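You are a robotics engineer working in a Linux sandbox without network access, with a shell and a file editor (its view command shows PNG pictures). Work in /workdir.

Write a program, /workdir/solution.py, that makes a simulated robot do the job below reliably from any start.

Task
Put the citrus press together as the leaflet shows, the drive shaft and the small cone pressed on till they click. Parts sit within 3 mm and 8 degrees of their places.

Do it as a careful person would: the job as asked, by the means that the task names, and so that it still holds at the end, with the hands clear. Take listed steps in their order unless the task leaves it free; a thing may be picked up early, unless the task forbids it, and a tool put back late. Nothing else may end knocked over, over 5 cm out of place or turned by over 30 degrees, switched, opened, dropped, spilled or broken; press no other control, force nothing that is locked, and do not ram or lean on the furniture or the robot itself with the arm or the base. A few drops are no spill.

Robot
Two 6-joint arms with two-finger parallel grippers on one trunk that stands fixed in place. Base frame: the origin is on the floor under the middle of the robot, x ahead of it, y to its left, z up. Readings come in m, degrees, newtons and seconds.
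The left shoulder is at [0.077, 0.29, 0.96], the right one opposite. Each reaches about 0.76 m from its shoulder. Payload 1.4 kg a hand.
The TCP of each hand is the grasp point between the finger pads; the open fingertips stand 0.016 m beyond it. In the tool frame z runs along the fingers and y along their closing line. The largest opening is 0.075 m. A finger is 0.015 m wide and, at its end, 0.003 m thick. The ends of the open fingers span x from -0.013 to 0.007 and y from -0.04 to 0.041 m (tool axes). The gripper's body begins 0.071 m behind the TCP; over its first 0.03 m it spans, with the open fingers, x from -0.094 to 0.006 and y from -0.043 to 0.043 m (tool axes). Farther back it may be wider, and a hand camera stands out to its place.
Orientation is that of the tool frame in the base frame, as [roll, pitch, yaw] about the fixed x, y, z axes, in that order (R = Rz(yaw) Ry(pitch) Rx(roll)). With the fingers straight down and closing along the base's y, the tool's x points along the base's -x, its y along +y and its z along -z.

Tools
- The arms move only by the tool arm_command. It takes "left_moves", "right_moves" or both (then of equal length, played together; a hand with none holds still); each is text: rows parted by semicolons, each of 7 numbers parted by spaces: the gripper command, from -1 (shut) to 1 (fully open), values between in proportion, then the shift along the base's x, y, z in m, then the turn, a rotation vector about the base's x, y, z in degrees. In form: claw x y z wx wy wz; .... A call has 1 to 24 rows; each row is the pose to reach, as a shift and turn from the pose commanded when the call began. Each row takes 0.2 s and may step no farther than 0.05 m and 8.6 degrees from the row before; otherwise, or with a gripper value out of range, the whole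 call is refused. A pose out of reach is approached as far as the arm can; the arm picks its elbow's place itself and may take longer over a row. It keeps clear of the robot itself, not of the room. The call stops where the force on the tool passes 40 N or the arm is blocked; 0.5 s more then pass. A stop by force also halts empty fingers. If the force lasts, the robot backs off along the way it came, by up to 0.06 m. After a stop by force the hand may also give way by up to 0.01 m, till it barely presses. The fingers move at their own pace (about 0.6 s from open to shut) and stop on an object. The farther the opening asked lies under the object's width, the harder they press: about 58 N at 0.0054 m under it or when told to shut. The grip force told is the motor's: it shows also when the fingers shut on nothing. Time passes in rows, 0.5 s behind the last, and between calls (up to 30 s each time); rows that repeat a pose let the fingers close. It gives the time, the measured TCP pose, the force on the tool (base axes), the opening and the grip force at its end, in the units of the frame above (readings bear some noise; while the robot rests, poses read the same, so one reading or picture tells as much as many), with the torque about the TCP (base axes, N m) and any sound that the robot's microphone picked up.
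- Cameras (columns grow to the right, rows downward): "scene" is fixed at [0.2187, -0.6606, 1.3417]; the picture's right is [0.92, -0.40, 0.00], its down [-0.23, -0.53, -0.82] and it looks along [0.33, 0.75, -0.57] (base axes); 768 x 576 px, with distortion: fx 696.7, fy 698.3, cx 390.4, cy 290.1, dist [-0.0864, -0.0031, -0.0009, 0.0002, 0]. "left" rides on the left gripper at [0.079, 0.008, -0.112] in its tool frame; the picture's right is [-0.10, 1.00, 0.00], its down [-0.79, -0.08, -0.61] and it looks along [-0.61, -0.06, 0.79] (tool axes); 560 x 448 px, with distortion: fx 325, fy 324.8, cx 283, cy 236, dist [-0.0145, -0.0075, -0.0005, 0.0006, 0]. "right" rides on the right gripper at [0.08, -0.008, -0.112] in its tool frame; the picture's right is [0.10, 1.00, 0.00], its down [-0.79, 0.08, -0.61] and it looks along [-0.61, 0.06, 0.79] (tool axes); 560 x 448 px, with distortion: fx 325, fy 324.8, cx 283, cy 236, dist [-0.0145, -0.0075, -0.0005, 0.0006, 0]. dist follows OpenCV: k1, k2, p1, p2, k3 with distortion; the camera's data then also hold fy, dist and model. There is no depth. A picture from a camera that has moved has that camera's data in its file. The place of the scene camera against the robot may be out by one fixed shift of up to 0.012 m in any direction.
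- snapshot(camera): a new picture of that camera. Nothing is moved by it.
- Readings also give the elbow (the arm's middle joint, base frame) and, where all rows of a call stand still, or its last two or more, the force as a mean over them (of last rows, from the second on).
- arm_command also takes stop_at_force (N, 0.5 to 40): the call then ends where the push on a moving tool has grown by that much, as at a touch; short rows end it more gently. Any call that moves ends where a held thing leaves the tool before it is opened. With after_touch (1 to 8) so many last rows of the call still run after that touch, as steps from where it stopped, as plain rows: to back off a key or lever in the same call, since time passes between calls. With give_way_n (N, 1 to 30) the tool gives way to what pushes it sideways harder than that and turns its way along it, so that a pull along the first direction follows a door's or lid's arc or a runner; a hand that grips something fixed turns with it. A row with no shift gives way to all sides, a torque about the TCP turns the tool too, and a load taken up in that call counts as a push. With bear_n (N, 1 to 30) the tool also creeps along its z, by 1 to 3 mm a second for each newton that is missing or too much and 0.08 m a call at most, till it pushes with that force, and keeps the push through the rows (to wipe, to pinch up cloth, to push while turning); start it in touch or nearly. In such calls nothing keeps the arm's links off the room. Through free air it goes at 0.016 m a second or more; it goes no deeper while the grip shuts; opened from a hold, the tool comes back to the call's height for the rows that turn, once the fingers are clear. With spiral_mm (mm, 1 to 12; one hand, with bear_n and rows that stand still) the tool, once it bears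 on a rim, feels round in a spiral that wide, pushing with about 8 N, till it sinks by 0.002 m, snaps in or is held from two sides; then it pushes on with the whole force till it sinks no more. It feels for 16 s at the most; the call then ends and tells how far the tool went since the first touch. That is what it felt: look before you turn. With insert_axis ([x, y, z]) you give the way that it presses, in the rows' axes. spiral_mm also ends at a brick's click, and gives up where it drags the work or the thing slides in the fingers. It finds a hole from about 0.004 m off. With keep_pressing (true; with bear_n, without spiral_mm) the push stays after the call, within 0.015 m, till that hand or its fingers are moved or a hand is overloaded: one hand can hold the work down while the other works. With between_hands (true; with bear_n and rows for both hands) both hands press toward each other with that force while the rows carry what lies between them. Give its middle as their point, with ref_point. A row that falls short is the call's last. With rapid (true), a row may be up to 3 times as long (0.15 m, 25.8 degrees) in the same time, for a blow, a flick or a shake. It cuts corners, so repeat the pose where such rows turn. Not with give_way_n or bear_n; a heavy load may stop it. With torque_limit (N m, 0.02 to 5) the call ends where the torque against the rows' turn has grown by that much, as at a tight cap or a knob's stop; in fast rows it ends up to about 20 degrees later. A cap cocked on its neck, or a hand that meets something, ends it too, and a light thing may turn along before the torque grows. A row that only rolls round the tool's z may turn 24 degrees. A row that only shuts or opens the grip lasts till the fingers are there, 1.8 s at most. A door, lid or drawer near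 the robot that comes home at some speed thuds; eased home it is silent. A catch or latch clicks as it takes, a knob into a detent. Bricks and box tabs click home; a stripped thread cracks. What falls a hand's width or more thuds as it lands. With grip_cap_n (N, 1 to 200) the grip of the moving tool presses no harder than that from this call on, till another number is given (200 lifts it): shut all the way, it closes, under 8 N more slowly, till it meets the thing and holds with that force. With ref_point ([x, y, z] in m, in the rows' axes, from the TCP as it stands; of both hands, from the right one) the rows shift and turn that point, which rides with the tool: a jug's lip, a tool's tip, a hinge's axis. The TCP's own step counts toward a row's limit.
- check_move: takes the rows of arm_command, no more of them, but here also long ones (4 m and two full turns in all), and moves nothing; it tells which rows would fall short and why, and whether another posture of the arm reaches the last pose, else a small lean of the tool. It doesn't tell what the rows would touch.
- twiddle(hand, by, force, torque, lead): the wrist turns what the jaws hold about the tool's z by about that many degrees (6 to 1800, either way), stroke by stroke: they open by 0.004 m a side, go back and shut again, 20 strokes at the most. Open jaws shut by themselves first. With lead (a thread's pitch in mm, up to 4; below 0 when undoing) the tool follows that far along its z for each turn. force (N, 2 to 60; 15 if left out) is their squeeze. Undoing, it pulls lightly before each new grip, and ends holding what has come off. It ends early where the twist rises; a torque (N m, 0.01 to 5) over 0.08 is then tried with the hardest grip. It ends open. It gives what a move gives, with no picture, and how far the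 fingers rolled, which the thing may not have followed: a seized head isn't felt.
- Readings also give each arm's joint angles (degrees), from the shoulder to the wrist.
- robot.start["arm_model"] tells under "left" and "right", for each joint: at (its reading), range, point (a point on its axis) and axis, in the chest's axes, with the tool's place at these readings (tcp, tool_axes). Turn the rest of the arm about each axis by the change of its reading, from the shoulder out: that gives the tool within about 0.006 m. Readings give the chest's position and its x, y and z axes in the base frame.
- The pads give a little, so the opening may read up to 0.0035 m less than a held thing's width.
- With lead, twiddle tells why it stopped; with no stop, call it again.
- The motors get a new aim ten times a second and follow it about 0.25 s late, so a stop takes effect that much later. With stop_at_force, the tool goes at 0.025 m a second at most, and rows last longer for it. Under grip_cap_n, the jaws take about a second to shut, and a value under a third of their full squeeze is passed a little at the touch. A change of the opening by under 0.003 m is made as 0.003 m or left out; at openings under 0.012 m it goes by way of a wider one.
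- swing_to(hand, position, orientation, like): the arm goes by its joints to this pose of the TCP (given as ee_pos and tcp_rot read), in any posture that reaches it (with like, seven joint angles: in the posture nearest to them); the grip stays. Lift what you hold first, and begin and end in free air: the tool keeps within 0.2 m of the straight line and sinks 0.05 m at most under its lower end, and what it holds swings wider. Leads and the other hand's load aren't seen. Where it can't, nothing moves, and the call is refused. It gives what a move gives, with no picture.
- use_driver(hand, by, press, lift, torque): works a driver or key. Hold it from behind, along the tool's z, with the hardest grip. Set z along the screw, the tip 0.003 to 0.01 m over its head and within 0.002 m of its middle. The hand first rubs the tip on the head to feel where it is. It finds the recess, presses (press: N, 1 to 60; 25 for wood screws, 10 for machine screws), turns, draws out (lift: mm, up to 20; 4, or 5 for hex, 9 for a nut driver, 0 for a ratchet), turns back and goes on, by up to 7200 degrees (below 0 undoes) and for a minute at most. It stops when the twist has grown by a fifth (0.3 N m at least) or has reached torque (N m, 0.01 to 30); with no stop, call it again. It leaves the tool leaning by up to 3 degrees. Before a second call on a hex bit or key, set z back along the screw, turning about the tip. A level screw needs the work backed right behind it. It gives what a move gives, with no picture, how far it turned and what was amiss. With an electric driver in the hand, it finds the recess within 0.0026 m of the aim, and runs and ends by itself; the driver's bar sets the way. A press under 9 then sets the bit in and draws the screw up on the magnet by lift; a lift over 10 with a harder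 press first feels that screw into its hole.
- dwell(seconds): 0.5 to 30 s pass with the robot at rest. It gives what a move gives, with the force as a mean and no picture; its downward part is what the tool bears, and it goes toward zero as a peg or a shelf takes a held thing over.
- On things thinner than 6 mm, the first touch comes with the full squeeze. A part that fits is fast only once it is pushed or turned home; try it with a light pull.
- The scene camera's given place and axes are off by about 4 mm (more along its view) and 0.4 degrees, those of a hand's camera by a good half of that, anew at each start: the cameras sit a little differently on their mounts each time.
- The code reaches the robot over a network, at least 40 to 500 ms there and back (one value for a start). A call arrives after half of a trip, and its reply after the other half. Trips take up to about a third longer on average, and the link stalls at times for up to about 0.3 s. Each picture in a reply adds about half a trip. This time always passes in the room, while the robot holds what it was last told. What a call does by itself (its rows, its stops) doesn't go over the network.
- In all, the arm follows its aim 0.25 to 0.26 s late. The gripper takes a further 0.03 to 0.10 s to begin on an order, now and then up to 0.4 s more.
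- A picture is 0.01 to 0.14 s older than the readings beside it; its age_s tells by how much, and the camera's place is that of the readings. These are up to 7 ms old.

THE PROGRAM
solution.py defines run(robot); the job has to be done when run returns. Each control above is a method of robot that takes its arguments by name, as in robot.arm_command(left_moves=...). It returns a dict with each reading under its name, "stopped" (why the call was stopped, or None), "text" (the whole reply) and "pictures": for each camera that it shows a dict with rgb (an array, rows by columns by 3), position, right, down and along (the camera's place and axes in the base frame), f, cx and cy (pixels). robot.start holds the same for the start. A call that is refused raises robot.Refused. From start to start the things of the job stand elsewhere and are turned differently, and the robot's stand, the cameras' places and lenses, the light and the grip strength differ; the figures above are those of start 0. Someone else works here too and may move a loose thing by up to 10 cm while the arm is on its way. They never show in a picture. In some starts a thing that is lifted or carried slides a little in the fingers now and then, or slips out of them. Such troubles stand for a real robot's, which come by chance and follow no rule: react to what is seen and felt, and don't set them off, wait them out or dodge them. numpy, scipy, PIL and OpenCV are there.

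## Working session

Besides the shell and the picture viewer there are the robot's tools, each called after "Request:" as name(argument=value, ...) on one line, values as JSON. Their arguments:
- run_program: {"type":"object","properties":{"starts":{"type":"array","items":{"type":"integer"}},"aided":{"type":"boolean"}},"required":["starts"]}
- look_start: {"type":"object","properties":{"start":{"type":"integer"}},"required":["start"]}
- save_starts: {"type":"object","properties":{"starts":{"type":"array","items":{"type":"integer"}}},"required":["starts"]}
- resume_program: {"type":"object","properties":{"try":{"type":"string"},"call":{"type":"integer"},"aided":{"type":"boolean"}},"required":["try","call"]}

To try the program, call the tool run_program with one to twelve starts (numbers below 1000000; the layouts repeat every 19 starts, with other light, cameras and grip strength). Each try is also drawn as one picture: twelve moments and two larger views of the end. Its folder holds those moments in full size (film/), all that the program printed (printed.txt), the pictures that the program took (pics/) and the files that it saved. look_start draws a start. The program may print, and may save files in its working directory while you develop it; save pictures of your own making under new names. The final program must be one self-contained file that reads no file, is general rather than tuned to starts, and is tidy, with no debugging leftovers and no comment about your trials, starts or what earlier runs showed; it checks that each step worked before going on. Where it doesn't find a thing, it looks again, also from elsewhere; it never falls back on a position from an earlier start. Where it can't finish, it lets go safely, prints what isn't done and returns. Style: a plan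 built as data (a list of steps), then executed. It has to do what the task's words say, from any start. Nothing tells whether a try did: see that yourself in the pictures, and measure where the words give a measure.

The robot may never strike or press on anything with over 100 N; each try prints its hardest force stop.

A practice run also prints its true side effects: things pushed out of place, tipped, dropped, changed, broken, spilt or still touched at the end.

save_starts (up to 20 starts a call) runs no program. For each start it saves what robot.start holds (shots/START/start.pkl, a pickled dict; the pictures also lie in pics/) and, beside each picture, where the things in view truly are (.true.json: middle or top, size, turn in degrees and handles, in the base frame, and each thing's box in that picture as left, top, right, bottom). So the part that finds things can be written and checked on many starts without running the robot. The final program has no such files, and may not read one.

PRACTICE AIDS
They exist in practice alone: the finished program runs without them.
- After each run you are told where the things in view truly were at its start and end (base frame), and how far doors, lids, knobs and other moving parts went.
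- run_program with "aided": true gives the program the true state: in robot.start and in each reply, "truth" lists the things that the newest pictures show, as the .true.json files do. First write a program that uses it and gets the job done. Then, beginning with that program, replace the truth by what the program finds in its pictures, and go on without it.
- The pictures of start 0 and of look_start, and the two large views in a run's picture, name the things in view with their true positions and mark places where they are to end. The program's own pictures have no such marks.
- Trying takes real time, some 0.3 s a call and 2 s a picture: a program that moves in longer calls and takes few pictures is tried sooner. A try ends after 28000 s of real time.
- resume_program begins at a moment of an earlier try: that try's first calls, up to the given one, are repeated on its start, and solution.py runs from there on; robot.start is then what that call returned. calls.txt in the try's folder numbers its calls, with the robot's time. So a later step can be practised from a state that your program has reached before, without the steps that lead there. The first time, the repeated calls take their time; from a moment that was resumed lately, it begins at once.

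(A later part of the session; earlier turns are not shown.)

```bash
cd /workdir; cat dev/src/50_plan.py
```

```text
# ---------------------------------------------------------------- the plan

TURN = 15
YAWS = np.arange(0, 360, TURN)
LEANS = (-35, -28, -14, 0, 8, 15, 22, 29, 36, 43, 50, 57)


@dataclass(frozen=True)
class Step:
    """One part of the leaflet. Lengths are in mm."""
    part: str
    seat: float                 # height of its foot over the base's foot
    width: float                # where the fingers take it
    tip: float                  # how high over its foot the fingertips are then
    gates: tuple                # heights over the seat at which it has to find its way into a close fit
    period: int = TURN          # turn after which it fits again
    sides: tuple = tuple(YAWS)  # headings from which the fingers can take it
    shut: float = 0             # the opening that holds it, where a full squeeze would squash it
    clicks: bool = False
    socket: bool = False        # its heading shows only from below


PLAN = [
    Step('drive shaft', seat=50, width=18, tip=30, gates=(14,), period=90, clicks=True),
    Step('seal ring', seat=50, width=30, tip=3.5, gates=(91, 63.5), shut=28),
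    Step('jug', seat=50, width=37.2, tip=28, gates=(10.5,), period=360),
    Step('strainer', seat=94.6, width=26.4, tip=8, gates=(46, 21.7)),
    Step('wiper', seat=101.3, width=24, tip=19, gates=(25,), period=90, sides=(45, 135, 225, 315)),
    Step('small cone', seat=128.3, width=42, tip=7, gates=(13,), period=90, clicks=True, socket=True),
    Step('large cone', seat=131.1, width=58, tip=4.5, gates=(20,)),
    Step('dust cover', seat=111.7, width=22, tip=82.5, gates=(9,)),
]


# ---------------------------------------------------------------- free space

FAR = 40 * MM
SKINS = {shape: shape.skin(spacing * MM) for shapes, spacing in (
    (FINGERS.values(), 5), ([PALM], 12), (ARM_LINKS.values(), 30), ([CAMERA, *SHAPES.values()], 8)) for shape in shapes}
MARGINS = {PALM: 4 * MM, CAMERA: 4 * MM, **dict.fromkeys(ARM_LINKS.values(), 10 * MM)}


class Space:
    """The free space for one arm, and ways through it.

    The bounds (near, far, right, left) enclose the parts on the table. The leaflet stands behind
    them, and whatever lies beside them is taken to be in the way.
    """

    def __init__(self, belief, bounds, hand):
        self.belief, self.bounds, self.hand = belief, bounds, hand
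        held = [name for name in belief.things() if belief.parent[name] == hand]
        self.load = [(SHAPES[name], belief.local[name]) for name in held]
        self.obstacles = [(shape, inverse(T), 25 * MM * (owner in SIDE))
                          for owner, shape, T in belief.bodies() if owner != hand and owner not in held]

    def gaps(self, points):
        """Distance of each point from the nearest obstacle, up to FAR."""
        x, y, z = points.T
        _, far, right, left = self.bounds
        floor = TABLE + np.clip(1.2 * (np.maximum(right - y, y - left) - 20 * MM), 0, 0.12)
        leaflet = np.maximum(far + 12 * MM + 0.25 * (z - TABLE) - x, z - 1.06)
        best = np.minimum.reduce([z - floor, leaflet, np.full(len(z), FAR)])
        for shape, into, margin in self.obstacles:
            local = carry(into, points)
            near = ((local - shape.middle) ** 2).sum(1) < (shape.size + FAR + margin) ** 2
            if near.any():
                best[near] = np.minimum(best[near], shape.distance(local[near]) - margin)
        return best

    def slack(self, joints, opening):
        """How far the arm and its load stay from everything at these readings, beyond their margins."""
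        tcp = self.belief.tcp_at(self.hand, joints)
        bodies = [body for body in arm_bodies(self.hand, joints, tcp, opening) if body[0] is not ARM_LINKS[1]]
        bodies += [(shape, tcp @ local) for shape, local in self.load]
        points = np.vstack([carry(T, SKINS[shape]) for shape, T in bodies])
        margins = np.concatenate([np.full(len(SKINS[shape]), MARGINS.get(shape, 0)) for shape, _ in bodies])
        gripper = points[:sum(len(SKINS[shape]) for shape, _ in bodies[:3])]
        from_shoulder = np.linalg.norm(gripper[:, :2] - shoulder(self.hand)[:2], axis=1).min() - 0.11
        as_read = carry(link_poses(self.hand, joints)[-1] @ inverse(tcp), gripper)   # the robot guards its stand by this
        return min((self.gaps(points) - margins).min(), from_shoulder, STAND.distance(as_read).min() + 3 * MM)

    def nearest_joints(self, tcp):
        return self.belief.reading_for(self.hand, tcp).clip(JOINT_LOW + 6, JOINT_HIGH - 6)

    def route(self, goal, opening):
        """Joint readings that lead to the goal's readings over everything in the way, and the way's least slack."""
        start = self.belief.joints[self.hand]
        ends = [self.belief.tcp_at(self.hand, joints) for joints in (start, goal)]
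        wanted = min(20 * MM, self.slack(start, opening) - MM, self.slack(goal, opening) - MM)
        top = max(T[2, 3] for T in ends)
        middle = (start + goal) / 2
        ready = np.array([middle[0], 5, 90, 70, 90, middle[5]])
        ways = [[start, goal]]
        for vias in ([], [ready]):
            for rise in (0, 0.025, 0.05, 0.09, 0.14, 0.2):
                up, over = (self.nearest_joints(raised(T, top + rise - T[2, 3])) for T in ends)
                ways.append([start, up, *vias, over, goal])
        best = None
        for way in ways:
            least = np.inf
            for joints in (q for a, b in zip(way, way[1:]) for q in between(self.hand, a, b, 15 * MM)):
                least = min(least, self.slack(joints, opening))
                if best and least <= best[1]:
                    break
            else:
                best = way, least
                if least >= wanted:
                    break
        return best


# ---------------------------------------------------------------- ways to take a part

LIFT = 45 * MM
REGRIP = 1.5        # what it costs to set a part down and take it anew
AWKWARD = 4.5       # over this cost, ways round are looked for


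def grasp_pose(step, yaw, lean):
    """The TCP in the part's frame, with the fingertips on its axis."""
    return hand_pose(step.tip * MM * Z, yaw, lean) @ pose(-np.array([1 + np.clip(lean / 7, -4, 4), 0, 15.5]) * MM)


def top_of(belief, name):
    """The height of a thing with all that sits on it."""
    return max(belief.where(thing)[2, 3] + SHAPES[thing].height
               for thing in [name] + [thing for thing in belief.things() if belief.parent[thing] == name])


def open_width(step):
    return min((step.width + 15) * MM, FULL_OPENING)


def approach_height(belief, step):
    """How far over its grip the fingertips are clear of a part, and of the press if it is on that."""
    crest = top_of(belief, belief.parent[step.part] or step.part)
    return crest - belief.where(step.part)[2, 3] - step.tip * MM


class Site:
    """A place for a part, and how awkward it is for a hand to stand at it there and to rise from it."""

    def __init__(self, belief, bounds, step, place, rise):
        self.step, self.place, self.rise, self.spaces = step, place, rise, {}
        for hand in SIDE:
            alone = belief.copy()
            alone.put(step.part, None, place, LYING_LOOSE)
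            alone.joints.pop(OTHER[hand])
            self.spaces[hand] = Space(alone, bounds, hand)

    def cost(self, hand, grasp, least_slack=0.5 * MM):
        space, tcp = self.spaces[hand], self.place @ grasp
        postures = [space.belief.reading_for(hand, raised(tcp, height)) for height in (0, self.rise / 2, self.rise)]
        room = min(map(joint_room, postures))
        if room < 2:
            return np.inf
        tightness = 0
        for joints in postures:
            slack = space.slack(joints, open_width(self.step))
            if slack < least_slack:
                return np.inf
            tightness += 2 * MM / (slack - least_slack + 1.5 * MM)
        roll, spin = abs(postures[0][4] - 90), abs(postures[0][5])
        return max(0, 14 - room) ** 2 / 50 + roll / 60 + spin / 150 + tightness + self.hidden(hand, tcp)

    def hidden(self, hand, tcp):
        """The share of the part that other things hide from the hand's camera."""
        shape, space = SHAPES[self.step.part], self.spaces[hand]
        points = carry(self.place, arc(0.7 * shape.radius, 0.7 * shape.height, 0, 315, 8))
        eye = (tcp @ space.belief.local[hand + ' lens'])[:3, 3]
        return np.any([other.hides(carry(into, points), carry(into, eye))
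                       for other, into, _ in space.obstacles if other is not shape], axis=0).mean()

    @cached_property
    def costs(self):
        """The cost for each hand, lean and yaw."""
        return np.array([[[self.cost(hand, grasp_pose(self.step, yaw, lean)) + abs(lean - 22) / 50
                           for yaw in YAWS] for lean in LEANS] for hand in SIDE])

    def roomy(self):
        """For each turn of the part on the table here, whether it stays clear of the other things."""
        shape, space = SHAPES[self.step.part], self.spaces['left']
        others = copy.copy(space)
        others.obstacles = [obstacle for obstacle in space.obstacles if obstacle[0] is not shape]
        points = SKINS[shape][SKINS[shape][:, 2] > 8 * MM]
        return np.array([others.gaps(carry(self.place @ turn(Z, spin), points)).min() > 6 * MM for spin in YAWS])


def free_spots(belief, bounds, part, shunned=None):
    """Up to two places among the things on the table with room for the part, well away from a shunned thing."""
    near, far, right, left = bounds
    x, y = GRID[..., 0], GRID[..., 1]
    room = np.minimum.reduce([x - near + 15 * MM, x - 0.2, far - x + 10 * MM, y - right + 15 * MM, left - y + 15 * MM])
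    for name in belief.things():
        if name != part and belief.parent[name] is None:
            reach = 0.13 if name == shunned else SHAPES[name].radius if name == 'jug' else SHAPES[name].reach
            room = np.minimum(room, np.linalg.norm(GRID - belief.where(name)[:3, 3], axis=2) - reach)
    room -= min(SHAPES[part].reach, 52 * MM)
    score = (room > 10 * MM) * (room.clip(0, 50 * MM) + 0.25 * (1 - np.hypot(x - 0.4, y / 2)))
    return [pose(GRID[spot]) for spot in peaks(score, 2, 15, 0.5)]


@dataclass
class Move:
    """How to take a part, and where to set it down if it isn't to go straight to its seat."""
    cost: float
    step: Step = None
    hand: str = None
    grasp: np.ndarray = None
    stop: np.ndarray = None


def cheapest(moves):
    return min(moves, key=lambda move: move.cost, default=Move(np.inf))


def legs(step, here, there):
    """The cost of a carry between two sites, by the part's turn here, its turn there, hand, lean and side."""
    yaws = (YAWS[:, None] + step.sides) % 360 // TURN
    return np.moveaxis(here[:, :, yaws], 2, 0)[:, None] + np.moveaxis(there[:, :, yaws], 2, 0)


def first_leg(step, here, there, rest, place=None):
    """The best carry between two sites, where rest is the cost still to come for each turn of the part there."""
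    total = legs(step, here, there)[0] + rest[:, None, None, None]
    spin, hand, lean, side = np.unravel_index(total.argmin(), total.shape)
    return Move(total.min(), step, list(SIDE)[hand], grasp_pose(step, step.sides[side], LEANS[lean]),
                None if place is None else place @ turn(Z, YAWS[spin]))


def start_costs(belief, bounds, step, failed):
    """The costs of taking a part from where it stands, raised for grips like those that failed."""
    start = upright(belief.where(step.part))
    costs = Site(belief, bounds, step, start, approach_height(belief, step) + 28 * MM).costs
    for part, hand, yaw in failed:
        costs[list(SIDE).index(hand), :, np.abs(wrap(YAWS + heading(start) - yaw)) < 20] += 1.5 * (part == step.part)
    return costs


def next_move(belief, bounds, step, seat, heading_known, failed):
    """The first leg of the easiest way to get a part to its seat (a Site)."""
    here, there = start_costs(belief, bounds, step, failed), seat.costs
    if not heading_known:
        best_quarter = there.reshape(len(SIDE), len(LEANS), -1, step.period // TURN).min(2)
        there = np.minimum(best_quarter, 9).mean(2, keepdims=True).repeat(len(YAWS), 2)
    at_seat = np.where(YAWS % step.period, np.inf, 0)

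    def onward(costs, ahead, rest):
        return (legs(step, costs, ahead).min((2, 3, 4)) + rest).min(1) + REGRIP

    moves = [first_leg(step, here, there, at_seat)]
    if moves[0].cost > AWKWARD and here.min() < np.inf and step.part != 'drive shaft':
        on_the_spot = [upright(belief.where(step.part))] * (belief.parent[step.part] is None)
        for place in on_the_spot + free_spots(belief, bounds, step.part):
            site = Site(belief, bounds, step, place, LIFT)
            blocked = np.where(site.roomy(), 0, np.inf)
            rest = onward(site.costs, there, at_seat) + blocked
            rest = np.minimum(rest, onward(site.costs, site.costs, rest) + blocked)
            moves.append(first_leg(step, here, site.costs, rest, place))
    return cheapest(moves)


def clearing_moves(belief, bounds, step, seat, heading_known, failed):
    """The moves that take a neighbour out of a part's way, each with the cost of the whole way."""
    for other in PLAN[PLAN.index(step) + 1:]:
        if belief.knows(other.part) and np.linalg.norm(belief.where(other.part, step.part)[:2, 3]) < 0.17:
            without = belief.copy()
            without.forget(other.part)
            rest = next_move(without, bounds, step, seat, heading_known, failed).cost + REGRIP
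            for place in free_spots(belief, bounds, other.part, step.part) if rest < np.inf else ():
                site = Site(belief, bounds, other, place, LIFT)
                yield first_leg(other, start_costs(belief, bounds, other, failed), site.costs,
                                np.where(site.roomy(), rest, np.inf), place)
```

```bash
cd /workdir; cat dev/src/60_rig.py
```

```text
# ---------------------------------------------------------------- the robot

class Rig:
    """Moves the arms and takes pictures, and keeps the belief up to date with both."""

    def __init__(self, robot):
        self.robot, self.reading = robot, robot.start
        self.belief = first_belief(robot.start)
        self.command = {hand: read_pose(robot.start, hand) for hand in SIDE}
        self.opening = dict.fromkeys(SIDE, FULL_OPENING)
        self.bounds = 0.3, 0.5, -0.1, 0.1
        self.votes = {}
        self.clicked = False

    def space(self, hand):
        return Space(self.belief, self.bounds, hand)

    def holder(self, name):
        parent = self.belief.parent.get(name)
        return parent if parent in SIDE else None

    def play(self, hand, poses):
        """Commands the TCP through poses, given as they would be read."""
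        claw = 2 * self.opening[hand] / FULL_OPENING - 1
        while poses:
            rows = [np.r_[claw, gap(self.command[hand], T) / (1, 1, 1, DEG, DEG, DEG)] for T in poses[:24]]
            moves = '; '.join(' '.join(f'{value:.5f}' for value in row) for row in rows)
            width = self.belief.opening[hand]
            try:
                self.reading = self.robot.arm_command(**{hand + '_moves': moves})
            except self.robot.Refused as refusal:
                raise Trouble(f'a move was refused: {refusal}') from refusal
            for side in SIDE:
                self.belief.follow(side, read_pose(self.reading, side), self.reading[side + '_grip_width'])
            self.clicked |= any(sound in str(self.reading.get('heard')) for sound in ('snap', 'click'))
            stop = self.reading['stopped'] or 'out of reach' in self.reading['text'] and 'the arm cannot get there'
            self.command[hand] = read_pose(self.reading, hand) if stop else poses[len(rows) - 1]
            # A soft part that only eases its press on the pads is reported lost, though the fingers stay as they were.
            false_alarm = stop and re.search(r'row (\d+).*left the tool', stop)
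            if stop and not (false_alarm and self.belief.opening[hand] > width - 3 * MM):
                raise Trouble(stop)
            poses = poses[int(false_alarm[1]) if stop else 24:]

    def set_fingers(self, hand, opening):
        self.opening[hand] = opening
        self.play(hand, [self.command[hand]] * 6)

    def drive(self, hand, goal, stride, rest=1):
        """Takes the command straight to the given joint readings, and rests there for so many rows."""
        path = between(hand, joints_for(hand, self.command[hand]), goal, stride)
        poses = [link_poses(hand, joints)[-1] for joints in path]
        self.play(hand, poses + poses[-1:] * rest)

    def travel(self, hand, goal):
        """Takes the arm to the given joint readings over everything in the way."""
        space = self.space(hand)
        way, slack = space.route(goal, max(self.belief.opening[hand], self.opening[hand]))
        if slack < -3 * MM:
            raise Trouble(f'there is no free way for the {hand} arm')
        for corner in way[1:]:
            if np.abs(corner - self.belief.joints[hand]).max() > 1:
                self.drive(hand, corner, (22 if space.load else 35) * MM)

    def slide(self, hand, step, stride=10 * MM):
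        """Moves the TCP straight by a true shift and turn. Gives how much of that the arm still owes."""
        before = self.belief.where(hand)
        whole = gap(read_pose(self.reading, hand), link_poses(hand, self.belief.reading_for(hand, moved(before, step)))[-1])
        count = int(max(np.linalg.norm(whole[:3]) / stride, np.linalg.norm(whole[3:]) / (3 * DEG))) + 1
        self.play(hand, [moved(self.command[hand], share * whole) for share in np.r_[np.arange(1, count + 1) / count, 1]])
        return step - gap(before, self.belief.where(hand))

    def rise(self, hand, height):
        """Takes the hand straight up, as far as its joints let it."""
        tcp = self.belief.where(hand)
        heights = [h for h in np.linspace(height, 0, 9) if joint_room(self.belief.reading_for(hand, raised(tcp, h))) > 0]
        if heights and heights[0] > MM:
            self.slide(hand, np.r_[heights[0] * Z, 0, 0, 0])

    def miss(self, name, goal):
        """How far a frame is from a pose: sideways and upward in mm, and turned in degrees."""
        step = gap(goal, self.belief.where(name))
        return np.array([np.linalg.norm(step[:2]) / MM, step[2] / MM, np.linalg.norm(step[3:]) / DEG])

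    def way_to(self, hand, name, goal):
        """The hand's shift and turn that takes the named frame, its own or its load's, to the goal."""
        return gap(self.belief.where(hand), goal @ self.belief.where(hand, name))

    def bring(self, hand, name, goal, within, tries=4):
        """Corrects the soft arm till the frame is at the goal. A height that is good enough is left as it is."""
        for _ in range(tries):
            miss = self.miss(name, goal)
            if all(np.abs(miss) <= within):
                break
            self.slide(hand, self.way_to(hand, name, raised(goal, miss[1] * MM * (abs(miss[1]) <= within[1]))))

    def thread(self, hand, name, goal, height):
        """Moves a frame along the upright through the goal, to a height in mm over it. False if it is held up."""
        owed = np.zeros(6)
        sense = np.sign(height - self.miss(name, goal)[1])
        while (left := sense * (height - (now := self.miss(name, goal)[1]))) > 1:
            owed[2] = sense * max(sense * owed[2], 0)
            if abs(owed[2]) > 13 * MM:
                return False
            steering = 0.6 * self.way_to(hand, name, raised(goal, now * MM))
            if np.linalg.norm(owed[:2]) > 4 * MM or np.linalg.norm(owed[3:]) > 2.5 * DEG:
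                steering = -0.3 * owed * (1, 1, 0, 1, 1, 1)
            stride = np.clip(left - 5, min(left + 0.5, 5), 10)
            owed += self.slide(hand, steering + np.r_[sense * stride * MM * Z, 0, 0, 0], 5 * MM)
        return True

    def wiggle(self, hand, name, twist):
        """Circles a held thing on the rim that it rests on, and twists it to and fro, to let it drop in."""
        grasp = self.belief.where(hand, name)
        middle = self.command[hand] @ inverse(grasp)
        swell = np.r_[np.linspace(0.2, 1, 20), 0.6, 0.3, 0, 0]
        self.play(hand, [pose(7 * MM * size * np.array([np.cos(k), np.sin(k), 0])) @ middle
                         @ turn(Z, twist * size * np.sin(0.7 * k)) @ grasp for k, size in enumerate(swell)])

    def press(self, hand, stance, point, force):
        """Pushes straight down at a point, with the arm at the joint readings stance.

        The wrist is far softer than the shoulder, so a command that merely lies deeper would shove
        the work sideways. Each joint is sent as far beyond its place as the force bends it.
        """
        twists = joint_twists(hand, link_poses(hand, stance + self.belief.joint_errors(hand)))
        bend = twists @ np.r_[-Z, np.cross(point, -Z)] * force / STIFFNESS
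        self.drive(hand, (stance + bend).clip(JOINT_LOW, JOINT_HIGH), 8 * MM, rest=3)

    def ease(self, hand):
        """Takes the strain off the arm, which would plunge on letting go."""
        self.drive(hand, joints_for(hand, raised(read_pose(self.reading, hand), 2 * MM)), 20 * MM)

    def look(self, camera):
        return View(camera, self.robot.snapshot(camera=camera)['pictures'][camera])

    def track(self, view):
        """Fits all known things to a picture. Gives the quality for each one that should be in it."""
        belief = self.belief
        if view.camera in SIDE and view.camera not in map(self.holder, belief.things()):
            fitted, quality = view.fit(belief, view.camera)
            belief = fitted if quality and quality > TRACKED else belief
        outlines = {name: view.outline(belief, name) for name in belief.things()}
        names = sorted((name for name in outlines if outlines[name]),
                       key=lambda name: -outlines[name].weights.sum() * SHARPNESS[name] ** 3)
        best = None
        for first in range(min(3, len(names))):
            result, seen = belief, {}
            for name in 2 * (names[first:] + names[:first]):
                if seen.get(name, 0) < TRACKED:
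                    fitted, quality = view.fit(result, name)
                    seen[name] = quality or 0.0
                    result = fitted if seen[name] >= TRACKED else result
            good = [quality for quality in seen.values() if quality >= TRACKED]
            if best is None or sum(good) > best[0]:
                best = sum(good), result, seen
            if len(good) >= min(3, 0.6 * len(names)) and np.mean(good) > 0.8:
                break
        _, self.belief, seen = best or (0, belief, {})
        return seen

    def refit(self, view, name, doubt):
        """Fits a thing again on the guess that it has shifted. Gives the quality."""
        trial = self.belief.copy()
        trial.loosen(name, doubt)
        fitted, quality = view.fit(trial, name)
        quality = (quality or 0.0) * view.colour_fit(fitted, name)
        if quality >= TRACKED:
            self.belief = fitted
        return quality

    def vote(self, view, name):
        """Counts what a picture tells of a thing's heading, and turns the belief if it is outvoted."""
        self.votes[name] = self.votes.get(name, 0) + view.heading_votes(self.belief, name)
        error = wrap(self.votes[name].argmax() * HEADING_STEP - heading(self.belief.where(name)), HEADINGS[name][0])
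        if abs(error) > 1.5 * HEADING_STEP:
            self.belief.respin(name, error)
            self.belief.loosen(name, variance(0.5, 0, 0, 6))
            self.refit(view, name, variance(0, 0, 0, 0))

    def lead(self, name):
        """By how many votes the best heading of a thing leads those a quarter or a half turn from it."""
        votes = self.votes.get(name, np.zeros(4))
        quarters = np.roll(votes, -votes.argmax())[::len(votes) // 4]
        return quarters[0] - quarters[1:].max()

    def search(self, view, name, perches=()):
        """Seeks a thing in one picture: all over the table, and on the perches (parent, pose, doubt)."""
        belief = self.belief.copy()
        belief.forget(name)
        results = [view.try_at(belief, name, *perch) for perch in perches] + [view.find(belief, name)]
        fitted, quality = max(results, key=lambda result: result[1] or 0)
        if not quality or quality < FOUND:
            return False
        self.belief = fitted
        self.votes.pop(name, None)
        return True
```

```bash
cd /workdir; cat dev/src/70_job.py; cat dev/hook.py; cat dev/build.sh; cat dev/ed.py
```

```text
# ---------------------------------------------------------------- the job

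NEEDED = ['base', 'shaft holder'] + [step.part for step in PLAN]
SWEEP = [(0.42, 0), (0.3, -0.13), (0.3, 0.08), (0.55, -0.15), (0.55, 0.08)]
HOVER = 14 * MM
ATTEMPTS = 7
CLEAR_LEAD = 20


@dataclass
class Target:
    """Where a held part is to go: a pose in a frame (None for the room), and the close fits on the way down."""
    frame: str
    local: np.ndarray
    gates: tuple = ()
    clicks: bool = False


def viewing_pose(target, distance, yaw, slant):
    """The TCP pose from which the hand's camera sees the target at that distance and slant from the vertical."""
    sight = carry(turn(Z, yaw) @ turn(Y, -slant), -Z)
    return hand_pose(target - distance * sight, yaw, slant - 20) @ pose((-0.079, 0, 0.112))


class Job:
    def __init__(self, robot):
        self.rig = Rig(robot)
        self.done = []
        self.step = None
        self.failed = []            # (part, hand, yaw) of the grips that came to nothing
        self.sweeps = Counter()     # how often each thing was sought everywhere in vain
        self.heading_known = True
        self.origin = None          # where the part in hand was taken from

    def where(self, name, frame=None):
        return self.rig.belief.where(name, frame)

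    def park(self, hand):
        goal = joints_for(hand, hand_pose((0.25, 0.45 * SIDE[hand], 0.97), 30 * SIDE[hand], 10))
        if np.abs(goal - self.rig.belief.joints[hand]).max() > 5:
            self.rig.travel(hand, goal)

    # ------------------------------------------------------------ finding things

    def missing(self):
        return [name for name in NEEDED if not self.rig.belief.knows(name) and name not in self.done]

    def perches(self, name):
        """Where a thing may be other than on the table."""
        knows, found = self.rig.belief.knows, []
        if name == 'drive shaft' and knows('shaft holder'):
            found.append(('shaft holder', pose(5 * MM * Z), variance(0.7, 0.3, 0.7, 8)))
        if self.step and name == self.step.part and self.origin and knows('base'):
            heights = np.arange(self.step.seat * MM, top_of(self.rig.belief, 'base') - TABLE + 6 * MM, 9 * MM)
            found += [('base', pose(height * Z), variance(2, 4, 6, 8)) for height in heights]
            if name == 'seal ring':
                found += [('base', pose(spot * MM), variance(7, 0.3, 1, 8)) for spot in arc(29, 50, 0, 315, 8)]
        return found

    def observe(self, view):
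        """Takes in a picture: tracks the known things, notes those that are gone, and seeks the missing ones."""
        rig = self.rig
        seen = rig.track(view)
        for name, quality in seen.items():
            if quality >= TRACKED or rig.belief.parent.get(name, '') is not None:
                continue
            if view.bare(rig.belief, name) > 0.15 or name in LOOKALIKE and view.shown(rig.belief, name) > 0.7:
                seen[name] = rig.refit(view, name, LYING_LOOSE)
                if seen[name] < TRACKED and not rig.search(view, name) and view.bare(rig.belief, name) > 0.5:
                    rig.belief.forget(name)
                if name == 'shaft holder' and rig.belief.parent.get('drive shaft') == name:
                    rig.belief.forget('drive shaft')
        for name in SHARPNESS:
            wanted = name in self.missing() or name == 'yoghurt dome' and not self.step and not rig.belief.knows(name)
            if wanted and rig.search(view, name, self.perches(name)):
                seen[name] = 1.0
        for name in HEADINGS:
            loose = rig.belief.knows(name) and rig.belief.parent[name] in (None, 'shaft holder')
            if loose and seen.get(name, 0) >= TRACKED and rig.belief.parent.get('jug') != name:
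                rig.vote(view, name)
        self.enclose()
        return seen

    def enclose(self):
        """Sets the bounds round the things on the table. Once the work has begun they only grow."""
        rig = self.rig
        corners = [np.reshape(rig.bounds, (2, 2)).T] * bool(self.step)
        corners += [self.where(name)[:2, 3] + SHAPES[name].radius * np.array([[-1], [1]])
                    for name in NEEDED if rig.belief.parent.get(name, '') is None]
        if corners:
            (near, right), (far, left) = np.vstack(corners).min(0), np.vstack(corners).max(0)
            rig.bounds = near, far, right, left

    def view_from(self, hand, target):
        """Takes a hand's camera to a free place from which it sees the target, and looks."""
        rig, space = self.rig, self.rig.space(hand)
        for distance, yaw, slant in product((0.31, 0.38), (65, 50, 35, 80), (42, 35, 50, 28, 58, 66)):
            joints = rig.belief.reading_for(hand, viewing_pose(target, distance, -SIDE[hand] * yaw, slant))
            if joint_room(joints) > 6 and space.slack(joints, FULL_OPENING) > 25 * MM:
                rig.travel(hand, joints)
                return self.observe(rig.look(hand))
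        return {}

    def seek(self, *needed):
        """Looks from one place after another for what is missing; again and again only for what is needed."""
        def wanting():
            return [name for name in self.missing() if self.sweeps[name] < (3 if name in needed else 1)]

        busy = self.step and self.rig.holder(self.step.part)
        level = TABLE + (0.14 if self.done and 'base' in wanting() else 0.04)
        for spot in SWEEP:
            for hand in SIDE:
                if wanting() and hand != busy:
                    self.park(OTHER[hand])
                    self.view_from(hand, np.r_[spot, level])
            if wanting():
                self.observe(self.rig.look('scene'))
        self.sweeps = Counter({name: self.sweeps[name] + 1 for name in self.missing()})
        for name in set(needed) & set(self.missing()):
            raise Trouble(f'the {name} is nowhere to be seen')

    def go_round(self):
        """Looks at the base from both sides, which shows where its label is."""
        for hand in SIDE:
            self.park(OTHER[hand])
            self.view_from(hand, self.where('base')[:3, 3] + 0.04 * Z)

    def survey(self):
        for camera in ('scene', 'left', 'right'):
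            self.observe(View(camera, self.rig.robot.start['pictures'][camera]))
        if not self.rig.belief.knows('base'):
            self.seek('base')
        self.go_round()

    # ------------------------------------------------------------ taking a part

    def seat(self, spin=0):
        return Target('base', pose(self.step.seat * MM * Z, spin * DEG * Z), self.step.gates, self.step.clicks)

    def goal(self, target):
        return upright(self.where(target.frame) @ target.local)

    def headroom(self, target):
        """How far over the target a part hangs free."""
        if target.frame == 'base':
            return top_of(self.rig.belief, 'base') - self.goal(target)[2, 3] + HOVER
        return LIFT if target.frame else 2 * HOVER

    def site(self, target):
        return Site(self.rig.belief, self.rig.bounds, self.step, self.goal(target), self.headroom(target))

    def present_place(self):
        frame = self.rig.belief.parent[self.step.part]
        return Target(frame, self.where(self.step.part, frame), (17,) if frame == 'shaft holder' else ())

    def sight(self, hand, expected):
        """Looks at the part that the hand is about to take."""
        part = self.step.part
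        seen = self.observe(self.rig.look(hand))
        if not self.rig.belief.knows(part) or any(self.rig.miss(part, expected)[[0, 2]] > (25, 25)):
            raise Trouble('it is not where it was')
        if seen.get(part, TRACKED) < 0.7 * TRACKED:
            self.rig.belief.forget(part)
            raise Trouble('it does not look as it should')

    def pick(self, move):
        rig, step, hand = self.rig, self.step, move.hand
        start = self.where(step.part)

        def stance(height):
            return raised(upright(self.where(step.part)) @ move.grasp, height)

        over = approach_height(rig.belief, step)
        self.park(OTHER[hand])
        rig.opening[hand] = open_width(step)
        rig.travel(hand, rig.belief.reading_for(hand, stance(over + 28 * MM)))
        self.sight(hand, start)
        self.failed.append((step.part, hand, heading(stance(0) @ turn(Y, 180))))
        rig.bring(hand, hand, stance(over + 14 * MM), (1.5, 5, 1.5))
        rig.bring(hand, hand, stance(8 * MM), (3, 3, 2), 2)
        self.sight(hand, start)
        rig.bring(hand, hand, stance(0), (0.8, 0.9, 1.5))
        rig.set_fingers(hand, step.shut * MM)
        if abs(rig.belief.opening[hand] / MM + 1.5 - step.width) > 3.5:
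            raise Trouble('the fingers missed it')
        place = self.present_place()
        self.origin = place if place.frame != 'base' else self.origin
        rig.votes.pop(step.part, None)
        rig.belief.grip(step.part, hand)
        if place.frame:
            rig.belief.loosen(place.frame, variance(1.5, 0, 0, 0))
            if not rig.thread(hand, step.part, self.goal(place), (self.headroom(place) - 10 * MM) / MM):
                raise Trouble('it is stuck')
        rig.rise(hand, 15 * MM if place.frame else LIFT)
        self.watch()

    def fetch(self, step):
        """Gets the part into a hand, in a grip from which it can go to its seat."""
        rig = self.rig
        for _ in range(5):
            self.step = step
            self.seek(step.part, 'base')
            problem = rig.belief, rig.bounds, step, self.site(self.seat()), self.heading_known, self.failed
            move = next_move(*problem)
            if move.cost > 2 * AWKWARD:
                move = cheapest([move, *clearing_moves(*problem)])
            if move.cost == np.inf:
                raise Trouble('no grip takes it to its seat')
            self.step = move.step
            self.pick(move)
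            if move.stop is None:
                return
            self.put(Target(None, move.stop))
            self.failed = []
        raise Trouble('it is still not in a good grip')

    def watch(self):
        """Looks at the held part and what lies round it. Gives the quality with which each thing was seen."""
        rig, step = self.rig, self.step
        hand = rig.holder(step.part)
        rig.belief.loosen(step.part, rig.belief.sliding(step.part, 0.6, 0.8))
        view = rig.look(hand)
        seen = self.observe(view)
        quality = seen.get(step.part, 0)
        if quality < TRACKED:
            quality = rig.refit(view, step.part, rig.belief.sliding(step.part, 4, 10))
        empty = rig.belief.opening[hand] < (step.width - 6) * MM
        if empty or quality < TRACKED and step.shut and view.colour_fit(rig.belief, step.part) < 0.3:
            rig.belief.forget(step.part)
            raise Trouble('it slipped out of the fingers')
        return seen

    def inspect(self):
        """Shows the part's underside to the other hand's camera, to learn the socket's heading."""
        rig, part = self.rig, self.step.part
        hand = rig.holder(part)
        other, side = OTHER[hand], SIDE[hand]
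        rig.travel(hand, rig.belief.reading_for(hand, hand_pose((0.37, 0.05 * side, 1.04), -65 * side, 76)))
        self.watch()
        for distance in (0.24, 0.28):
            tcp = hand_pose((0, 0, 0), 75 * side, 70)
            tcp[:3, 3] = self.where(part)[:3, 3] - carry(tcp @ rig.belief.local[other + ' lens'], distance * Z)
            rig.travel(other, rig.belief.reading_for(other, tcp))
            view = rig.look(other)
            spin = view.socket_heading(rig.belief, part) if rig.track(view).get(part, 0) >= TRACKED else None
            if spin is not None:
                rig.belief.respin(part, spin)
                self.heading_known = True
                return self.park(other)
        self.park(other)
        raise Trouble('its socket cannot be made out')

    # ------------------------------------------------------------ placing a part

    def easiest(self, target, spins):
        """The target, turned by that one of the spins at which the present grip does best; None if none will do."""
        hand = self.rig.holder(self.step.part)
        site, grasp = self.site(target), self.where(hand, self.step.part)
        cost, spin = min((site.cost(hand, turn(Z, spin) @ grasp, -1.5 * MM), spin) for spin in spins)
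        return replace(target, local=target.local @ turn(Z, spin)) if cost < np.inf else None

    def aim(self, target, both=False):
        """Looks at the held part and at what it is to go on; with the other hand's camera too, if need be."""
        marks = ['base'] + self.done if target.frame == 'base' else [target.frame] * bool(target.frame)
        expected = self.goal(target)
        qualities = [quality for name, quality in self.watch().items() if name in marks]
        if both or marks and max(qualities, default=0) < TRACKED:
            seen = self.view_from(OTHER[self.rig.holder(self.step.part)], self.goal(target)[:3, 3])
            qualities += [quality for name, quality in seen.items() if name in marks]
        if max(qualities, default=TRACKED) < TRACKED:
            self.rig.belief.forget(target.frame)
        shift, spin = np.linalg.norm(gap(expected, self.goal(target)).reshape(2, 3), axis=1)
        if shift > 25 * MM or spin > 15 * DEG:
            raise Trouble(f'the {target.frame} is not where it was')

    def pass_gate(self, target, gate):
        """Lines the part up over a close fit and leads it in."""
        rig, part = self.rig, self.step.part
        hand = rig.holder(part)
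        for again in (False, True):
            rig.thread(hand, part, self.goal(target), gate + 7)
            self.aim(target, both=again)
            rig.bring(hand, part, raised(self.goal(target), (gate + 4) * MM), (0.6, 1.5, 1.2), 5)
            if rig.thread(hand, part, self.goal(target), gate - 4):
                return
            rig.wiggle(hand, part, 10 * (self.step.period > TURN))
            if rig.miss(part, self.goal(target))[1] < gate - 3:
                return
            rig.ease(hand)
        raise Trouble('it does not find its way in')

    def push_home(self, target):
        """Presses harder and harder till the part clicks, or sits if it has no catch."""
        rig, part = self.rig, self.step.part
        hand = rig.holder(part)
        if not rig.thread(hand, part, self.goal(target), 3) and rig.miss(part, self.goal(target))[1] > 7:
            rig.wiggle(hand, part, 0)
            rig.ease(hand)
            rig.thread(hand, part, self.goal(target), 3)
        stance, point = rig.belief.joints[hand], carry(self.where(part), self.step.tip * MM * Z)
        for force in (4, 10, 16, 21, 26, 31) if target.clicks else (4, 8, 12):
            rig.press(hand, stance, point, force)
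            aside, over, _ = rig.miss(part, self.goal(target))
            home = rig.clicked if target.clicks else over < 1.5
            if home or aside > 10:
                break
        rig.ease(hand)
        if target.frame:
            rig.belief.loosen(target.frame, variance(1, 0, 0, 0.5))
        if not home and not target.clicks:
            self.watch()
            home = rig.miss(part, self.goal(target))[1] < 2.5
        if not home:
            raise Trouble('it does not go home')

    def put(self, target):
        """Carries the held part to the target, seats it and lets go."""
        rig, step = self.rig, self.step
        hand = rig.holder(step.part)
        self.park(OTHER[hand])
        hover = raised(self.goal(target), self.headroom(target))
        rig.travel(hand, rig.belief.reading_for(hand, hover @ self.where(hand, step.part)))
        self.aim(target)
        rig.bring(hand, step.part, raised(self.goal(target), self.headroom(target)), (2, 5, 2), 3)
        rig.clicked = False
        for gate in target.gates:
            self.pass_gate(target, gate)
        self.push_home(target)
        spin = heading(inverse(self.goal(target)) @ self.where(step.part))
        rig.set_fingers(hand, open_width(step))
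        doubt = variance(0.5, 2, 2, 3) if target.frame else variance(2.5, 0.2, 0.1, 3)
        rig.belief.put(step.part, target.frame, target.local @ turn(Z, spin), doubt)
        self.withdraw(hand)

    def withdraw(self, hand):
        """Lifts a hand, with its load, clear of what it stands at."""
        rig, tcp = self.rig, self.where(hand)
        lowest = min([tcp[2, 3] - 18 * MM] + [self.where(name)[2, 3] for name in NEEDED if rig.holder(name) == hand])
        tops = [self.where(name)[2, 3] + SHAPES[name].height for name in rig.belief.things() if not rig.holder(name)
                and np.linalg.norm(self.where(name)[:2, 3] - tcp[:2, 3]) < SHAPES[name].radius + 50 * MM]
        rig.rise(hand, max(tops + [TABLE + 50 * MM]) + 25 * MM - lowest)

    def seated(self):
        """Whether the part is believed to sit in its place."""
        step = self.step
        if self.rig.belief.parent.get(step.part) != 'base':
            return False
        T = self.where(step.part, 'base')
        askew = abs(wrap(heading(T), step.period)) if step.period > TURN else 0
        return np.hypot(*T[:2, 3]) < 2.5 * MM and abs(T[2, 3] / MM - step.seat) < 2.5 and tilt(T) < 5 and askew < 6

    def check(self, hand):
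        """Looks whether the part sits, if need be from elsewhere too."""
        rig, part = self.rig, self.step.part
        seen = self.observe(rig.look(hand))
        for viewer in (OTHER[hand], hand):
            if self.step.clicks or seen.get(part, 0) >= TRACKED and self.seated():
                return
            if rig.belief.knows(part):
                self.park(OTHER[viewer])
                seen = self.view_from(viewer, self.where(part)[:3, 3])
        if seen.get(part, 0) < TRACKED:
            rig.belief.forget(part)
        if not self.seated():
            raise Trouble('it does not sit in its place')

    def set_aside(self):
        """Sets the held part down where it was taken from, or on a free spot."""
        rig = self.rig
        spots = [Target(None, spot) for spot in free_spots(rig.belief, rig.bounds, self.step.part)]
        for target in [self.origin] + spots:
            if target.frame is None or rig.belief.knows(target.frame):
                target = self.easiest(target, YAWS[self.site(target).roomy()] if target.frame is None else YAWS)
                if target:
                    return self.put(target)
        raise Trouble('there is no place to set it down')

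    def mount(self):
        """Puts the held part in its seat and checks it."""
        step = self.step
        hand = self.rig.holder(step.part)
        self.seek('base')
        if step.period == 360 and self.rig.lead('base') < CLEAR_LEAD:
            self.go_round()
        if step.socket:
            self.inspect()
        target = self.easiest(self.seat(), range(0, 360, step.period))
        if target is None:
            self.set_aside()
            raise Trouble('it needs another grip')
        self.put(target)
        self.check(hand)

    # ------------------------------------------------------------ working through the plan

    def recover(self):
        """After trouble, gets both hands free of whatever they touch."""
        rig = self.rig
        for hand in SIDE:
            if self.where(hand)[2, 3] < TABLE + 0.2:
                rig.ease(hand)
                if rig.holder(self.step.part) != hand:
                    rig.set_fingers(hand, open_width(self.step))
                self.withdraw(hand)
        if rig.holder(self.step.part):
            self.watch()

    def carry_out(self, step):
        """Works at one step till it is seen to be done. Gives whether it is."""
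        self.step, self.failed, self.origin, self.heading_known = step, [], None, not step.socket
        self.rig.clicked = False
        for attempt in range(ATTEMPTS):
            try:
                if attempt:
                    self.recover()
                    if self.step is not step and self.rig.holder(self.step.part):
                        self.set_aside()
                    self.step = step
                    self.seek(step.part, 'base')
                if not (self.rig.clicked if step.clicks else self.seated()):
                    if not self.rig.holder(step.part):
                        self.fetch(step)
                    self.mount()
                self.done.append(step.part)
                return True
            except Trouble as trouble:
                print(f'{step.part}: {trouble}')
        return False

    def finish(self):
        """Sets down what is still held, and clears both hands."""
        if self.step and self.rig.holder(self.step.part):
            with suppress(Trouble):
                self.recover()
            with suppress(Trouble):
                if self.rig.holder(self.step.part):
                    self.set_aside()
        for hand in SIDE:
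            with suppress(Trouble):
                self.park(hand)


def run(robot):
    job = Job(robot)
    with suppress(Trouble):
        job.survey()
    for step in PLAN:
        if not job.carry_out(step):
            break
    job.finish()
    left = [step.part for step in PLAN if step.part not in job.done]
    print('Not done: ' + ', '.join(left) if left else 'The citrus press is together.')


# ---- development hook
import pickle as _pk, time as _time, traceback as _tb
np.set_printoptions(precision=1, suppress=True, linewidth=200)
LOG = []; VIEWS = []; _T0 = _time.time()
_STD = ('t:', 'left_', 'right_', 'chest', 'left joints allow', 'right joints allow')
class Proxy:
    def __init__(s, r): s.r = r; s.start = r.start; s.Refused = r.Refused; LOG.append(('start', {}, r.start))
    def __getattr__(s, name):
        def call(**kw):
            out = getattr(s.r, name)(**kw); LOG.append((name, kw, {k: v for k, v in out.items() if k != 'pictures'}))
            if name != 'snapshot':
                extra = [l for l in out['text'].split('\n') if not l.startswith(_STD)]
                opt = {k: v for k, v in kw.items() if not k.endswith('_moves') and k != 'insert_axis'}
                h = 'left' if 'left_moves' in kw else 'right'
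                if extra or opt: say(h[0], opt, 'F', out[h + '_wrist_force'], 'w', out[h + '_grip_width'], out[h + '_gripper_force'], extra or '')
            return out
        return call
_F = open('detail.txt', 'w'); _print = print
def say(*a): _print('#%d' % (len(LOG) - 1), *a, file=_F, flush=True)
def print(*a): say('!!', *a); _print('#%d' % (len(LOG) - 1), *a, flush=True)
def short(n): return n.split()[-1][:3] + n[0]
def _wrap(cls, name, after=None, before=None):
    f = getattr(cls, name)
    def g(s, *a, **k):
        if before: before(s, *a, **k)
        r = f(s, *a, **k)
        if after: after(s, r, *a, **k)
        return r
    setattr(cls, name, g)
_track = Rig.track
def _t(s, view, *a, **k):
    before = s.belief.copy(); seen = _track(s, view, *a, **k)
    VIEWS.append((len(LOG) - 1, view.camera, dict(view.data, rgb=cv2.imencode('.png', view.data['rgb'])[1]), before, s.belief.copy()))
    say(' v%d' % (len(VIEWS) - 1), view.camera[0], ' '.join('%s %.2f(%.1f)' % (short(n), q, 1000 * np.linalg.norm(s.belief.where(n, view.lens)[:3, 3] - before.where(n, view.lens)[:3, 3])) for n, q in seen.items()))
    return seen
Rig.track = _t
def rel(job, a, b):
    if not job.rig.belief.knows(a) or (b and not job.rig.belief.knows(b)): return '?'
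    T = job.where(a, b); return '%s in %s: %s tilt %.1f head %.1f' % (short(a), b, T[:3, 3] * 1000, tilt(T), heading(T))
def inhand(job):
    p = job.step.part; h = job.rig.holder(p); T = job.where(p, h)
    return 'in hand %s lean %.1f w %.1f f %.1f' % (T[:3, 3] * 1000, np.arctan2(-T[0, 2], -T[2, 2]) / DEG, job.rig.belief.opening[h] * 1000, job.rig.reading[h + '_gripper_force'])
_wrap(Rig, 'search', lambda s, r, view, name, *a: (r or len(VIEWS) > 3) and say('  search', view.camera[0], name, r and (s.belief.parent[name], s.belief.where(name)[:3, 3] * 1000)))
_wrap(Rig, 'refit', lambda s, r, view, name, *a: say('  refit', name, '%.2f' % r))
_wrap(Rig, 'thread', lambda s, r, hand, name, goal, h: say('  thread', h, r, s.miss(name, goal)))
def strain(r, h): return gap(read_pose(r.reading, h), r.command[h]) / (MM, MM, MM, DEG, DEG, DEG)
_wrap(Rig, 'travel', lambda s, r, h, g: np.abs(strain(s, h)[:3]).max() > 11 and say('  STRAIN', strain(s, h)))
_wrap(Rig, 'wiggle', lambda s, r, h, *a: say('  WIGGLE', strain(s, h)))
_wrap(Rig, 'press', lambda s, r, h, st, p, f: say('  press', f, 'F', s.reading.get(h + '_mean force'), 'moved', gap(link_poses(h, st)[-1], read_pose(s.reading, h)) / (MM, MM, MM, DEG, DEG, DEG)))
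_wrap(Job, 'watch', lambda s, r: say('  ', inhand(s)))
_wrap(Job, 'pick', before=lambda s, m: say('PICK', m.step.part, m.hand, 'cost %.1f' % m.cost, 'yaw %d lean %d' % (heading(s.where(s.step.part) @ m.grasp @ turn(Y, 180)), 180 - tilt(m.grasp)), 'stop', None if m.stop is None else (m.stop[:2, 3] * 1000, round(heading(m.stop)))))
_wrap(Job, 'push_home', lambda s, r, t: say('  home', s.rig.miss(s.step.part, s.goal(t))))
_wrap(Job, 'inspect', lambda s, r: say('  socket', rel(s, s.step.part, s.rig.holder(s.step.part))))
_wrap(Job, 'survey', lambda s, r: (say('SURVEY', np.array(s.rig.bounds) * 1000, rel(s, 'base', None), s.missing(), 'lead', s.rig.lead('base'), 'dome', s.rig.belief.knows('yoghurt dome')), checkpoint(s, 'survey')))
_wrap(Job, 'carry_out', lambda s, r, step: (say('DONE' if r else 'FAILED', rel(s, step.part, 'base'), 't %.0f real %.0f' % (s.rig.reading['t'], _time.time() - _T0)), checkpoint(s, short(step.part))))
def dump():
    _pk.dump((LOG, [(i, c, d, x.__dict__, y.__dict__) for i, c, d, x, y in VIEWS]), open('log.pkl', 'wb'))
def checkpoint(job, tag):
    r = job.rig; n = max(i for i, l in enumerate(LOG) if l[0] != 'snapshot')
    _pk.dump((r.belief.__dict__, {k: v for k, v in r.__dict__.items() if k not in ('robot', 'belief')}, job.done), open('cp_%s_%d.pkl' % (tag, n), 'wb'))
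def restore(robot, path):
    b, rd, done = _pk.load(open(path, 'rb')); job = Job.__new__(Job); job.done = done; job.step = None; job.sweeps = Counter()
    r = job.rig = Rig.__new__(Rig); r.belief = Belief(); r.belief.__dict__ = b; r.__dict__.update(rd); r.robot = robot; r.__dict__.setdefault('command', {h: read_pose(robot.start, h) for h in SIDE}); return job
_run = run
def run(robot):
    try: _run(Proxy(robot))
    except Exception: _tb.print_exc(file=__import__('sys').stdout)
    finally: dump()
#!/bin/bash
# build.sh [extra files]: solution.py = sources + extras; dev/sol.py = sources only (for offline tests)
cd /workdir; cat dev/src/*.py > dev/sol.py; cat dev/src/*.py "$@" > solution.py
M='dev/src/10_math.py'; S='dev/src/20_shapes.py'; B='dev/src/30_belief.py'; V='dev/src/40_vision.py'; P='dev/src/50_plan.py'; R='dev/src/60_rig.py'; J='dev/src/70_job.py'; H='dev/hook.py'
def sub(path, old, new, count=1):
    s=open(path).read(); assert s.count(old)>=1, (path, old); open(path,'w').write(s.replace(old,new,count))
def cut(path, a, b, new):
    s=open(path).read(); i=s.index(a); j=s.index(b,i+1); open(path,'w').write(s[:i]+new+s[j:])
```

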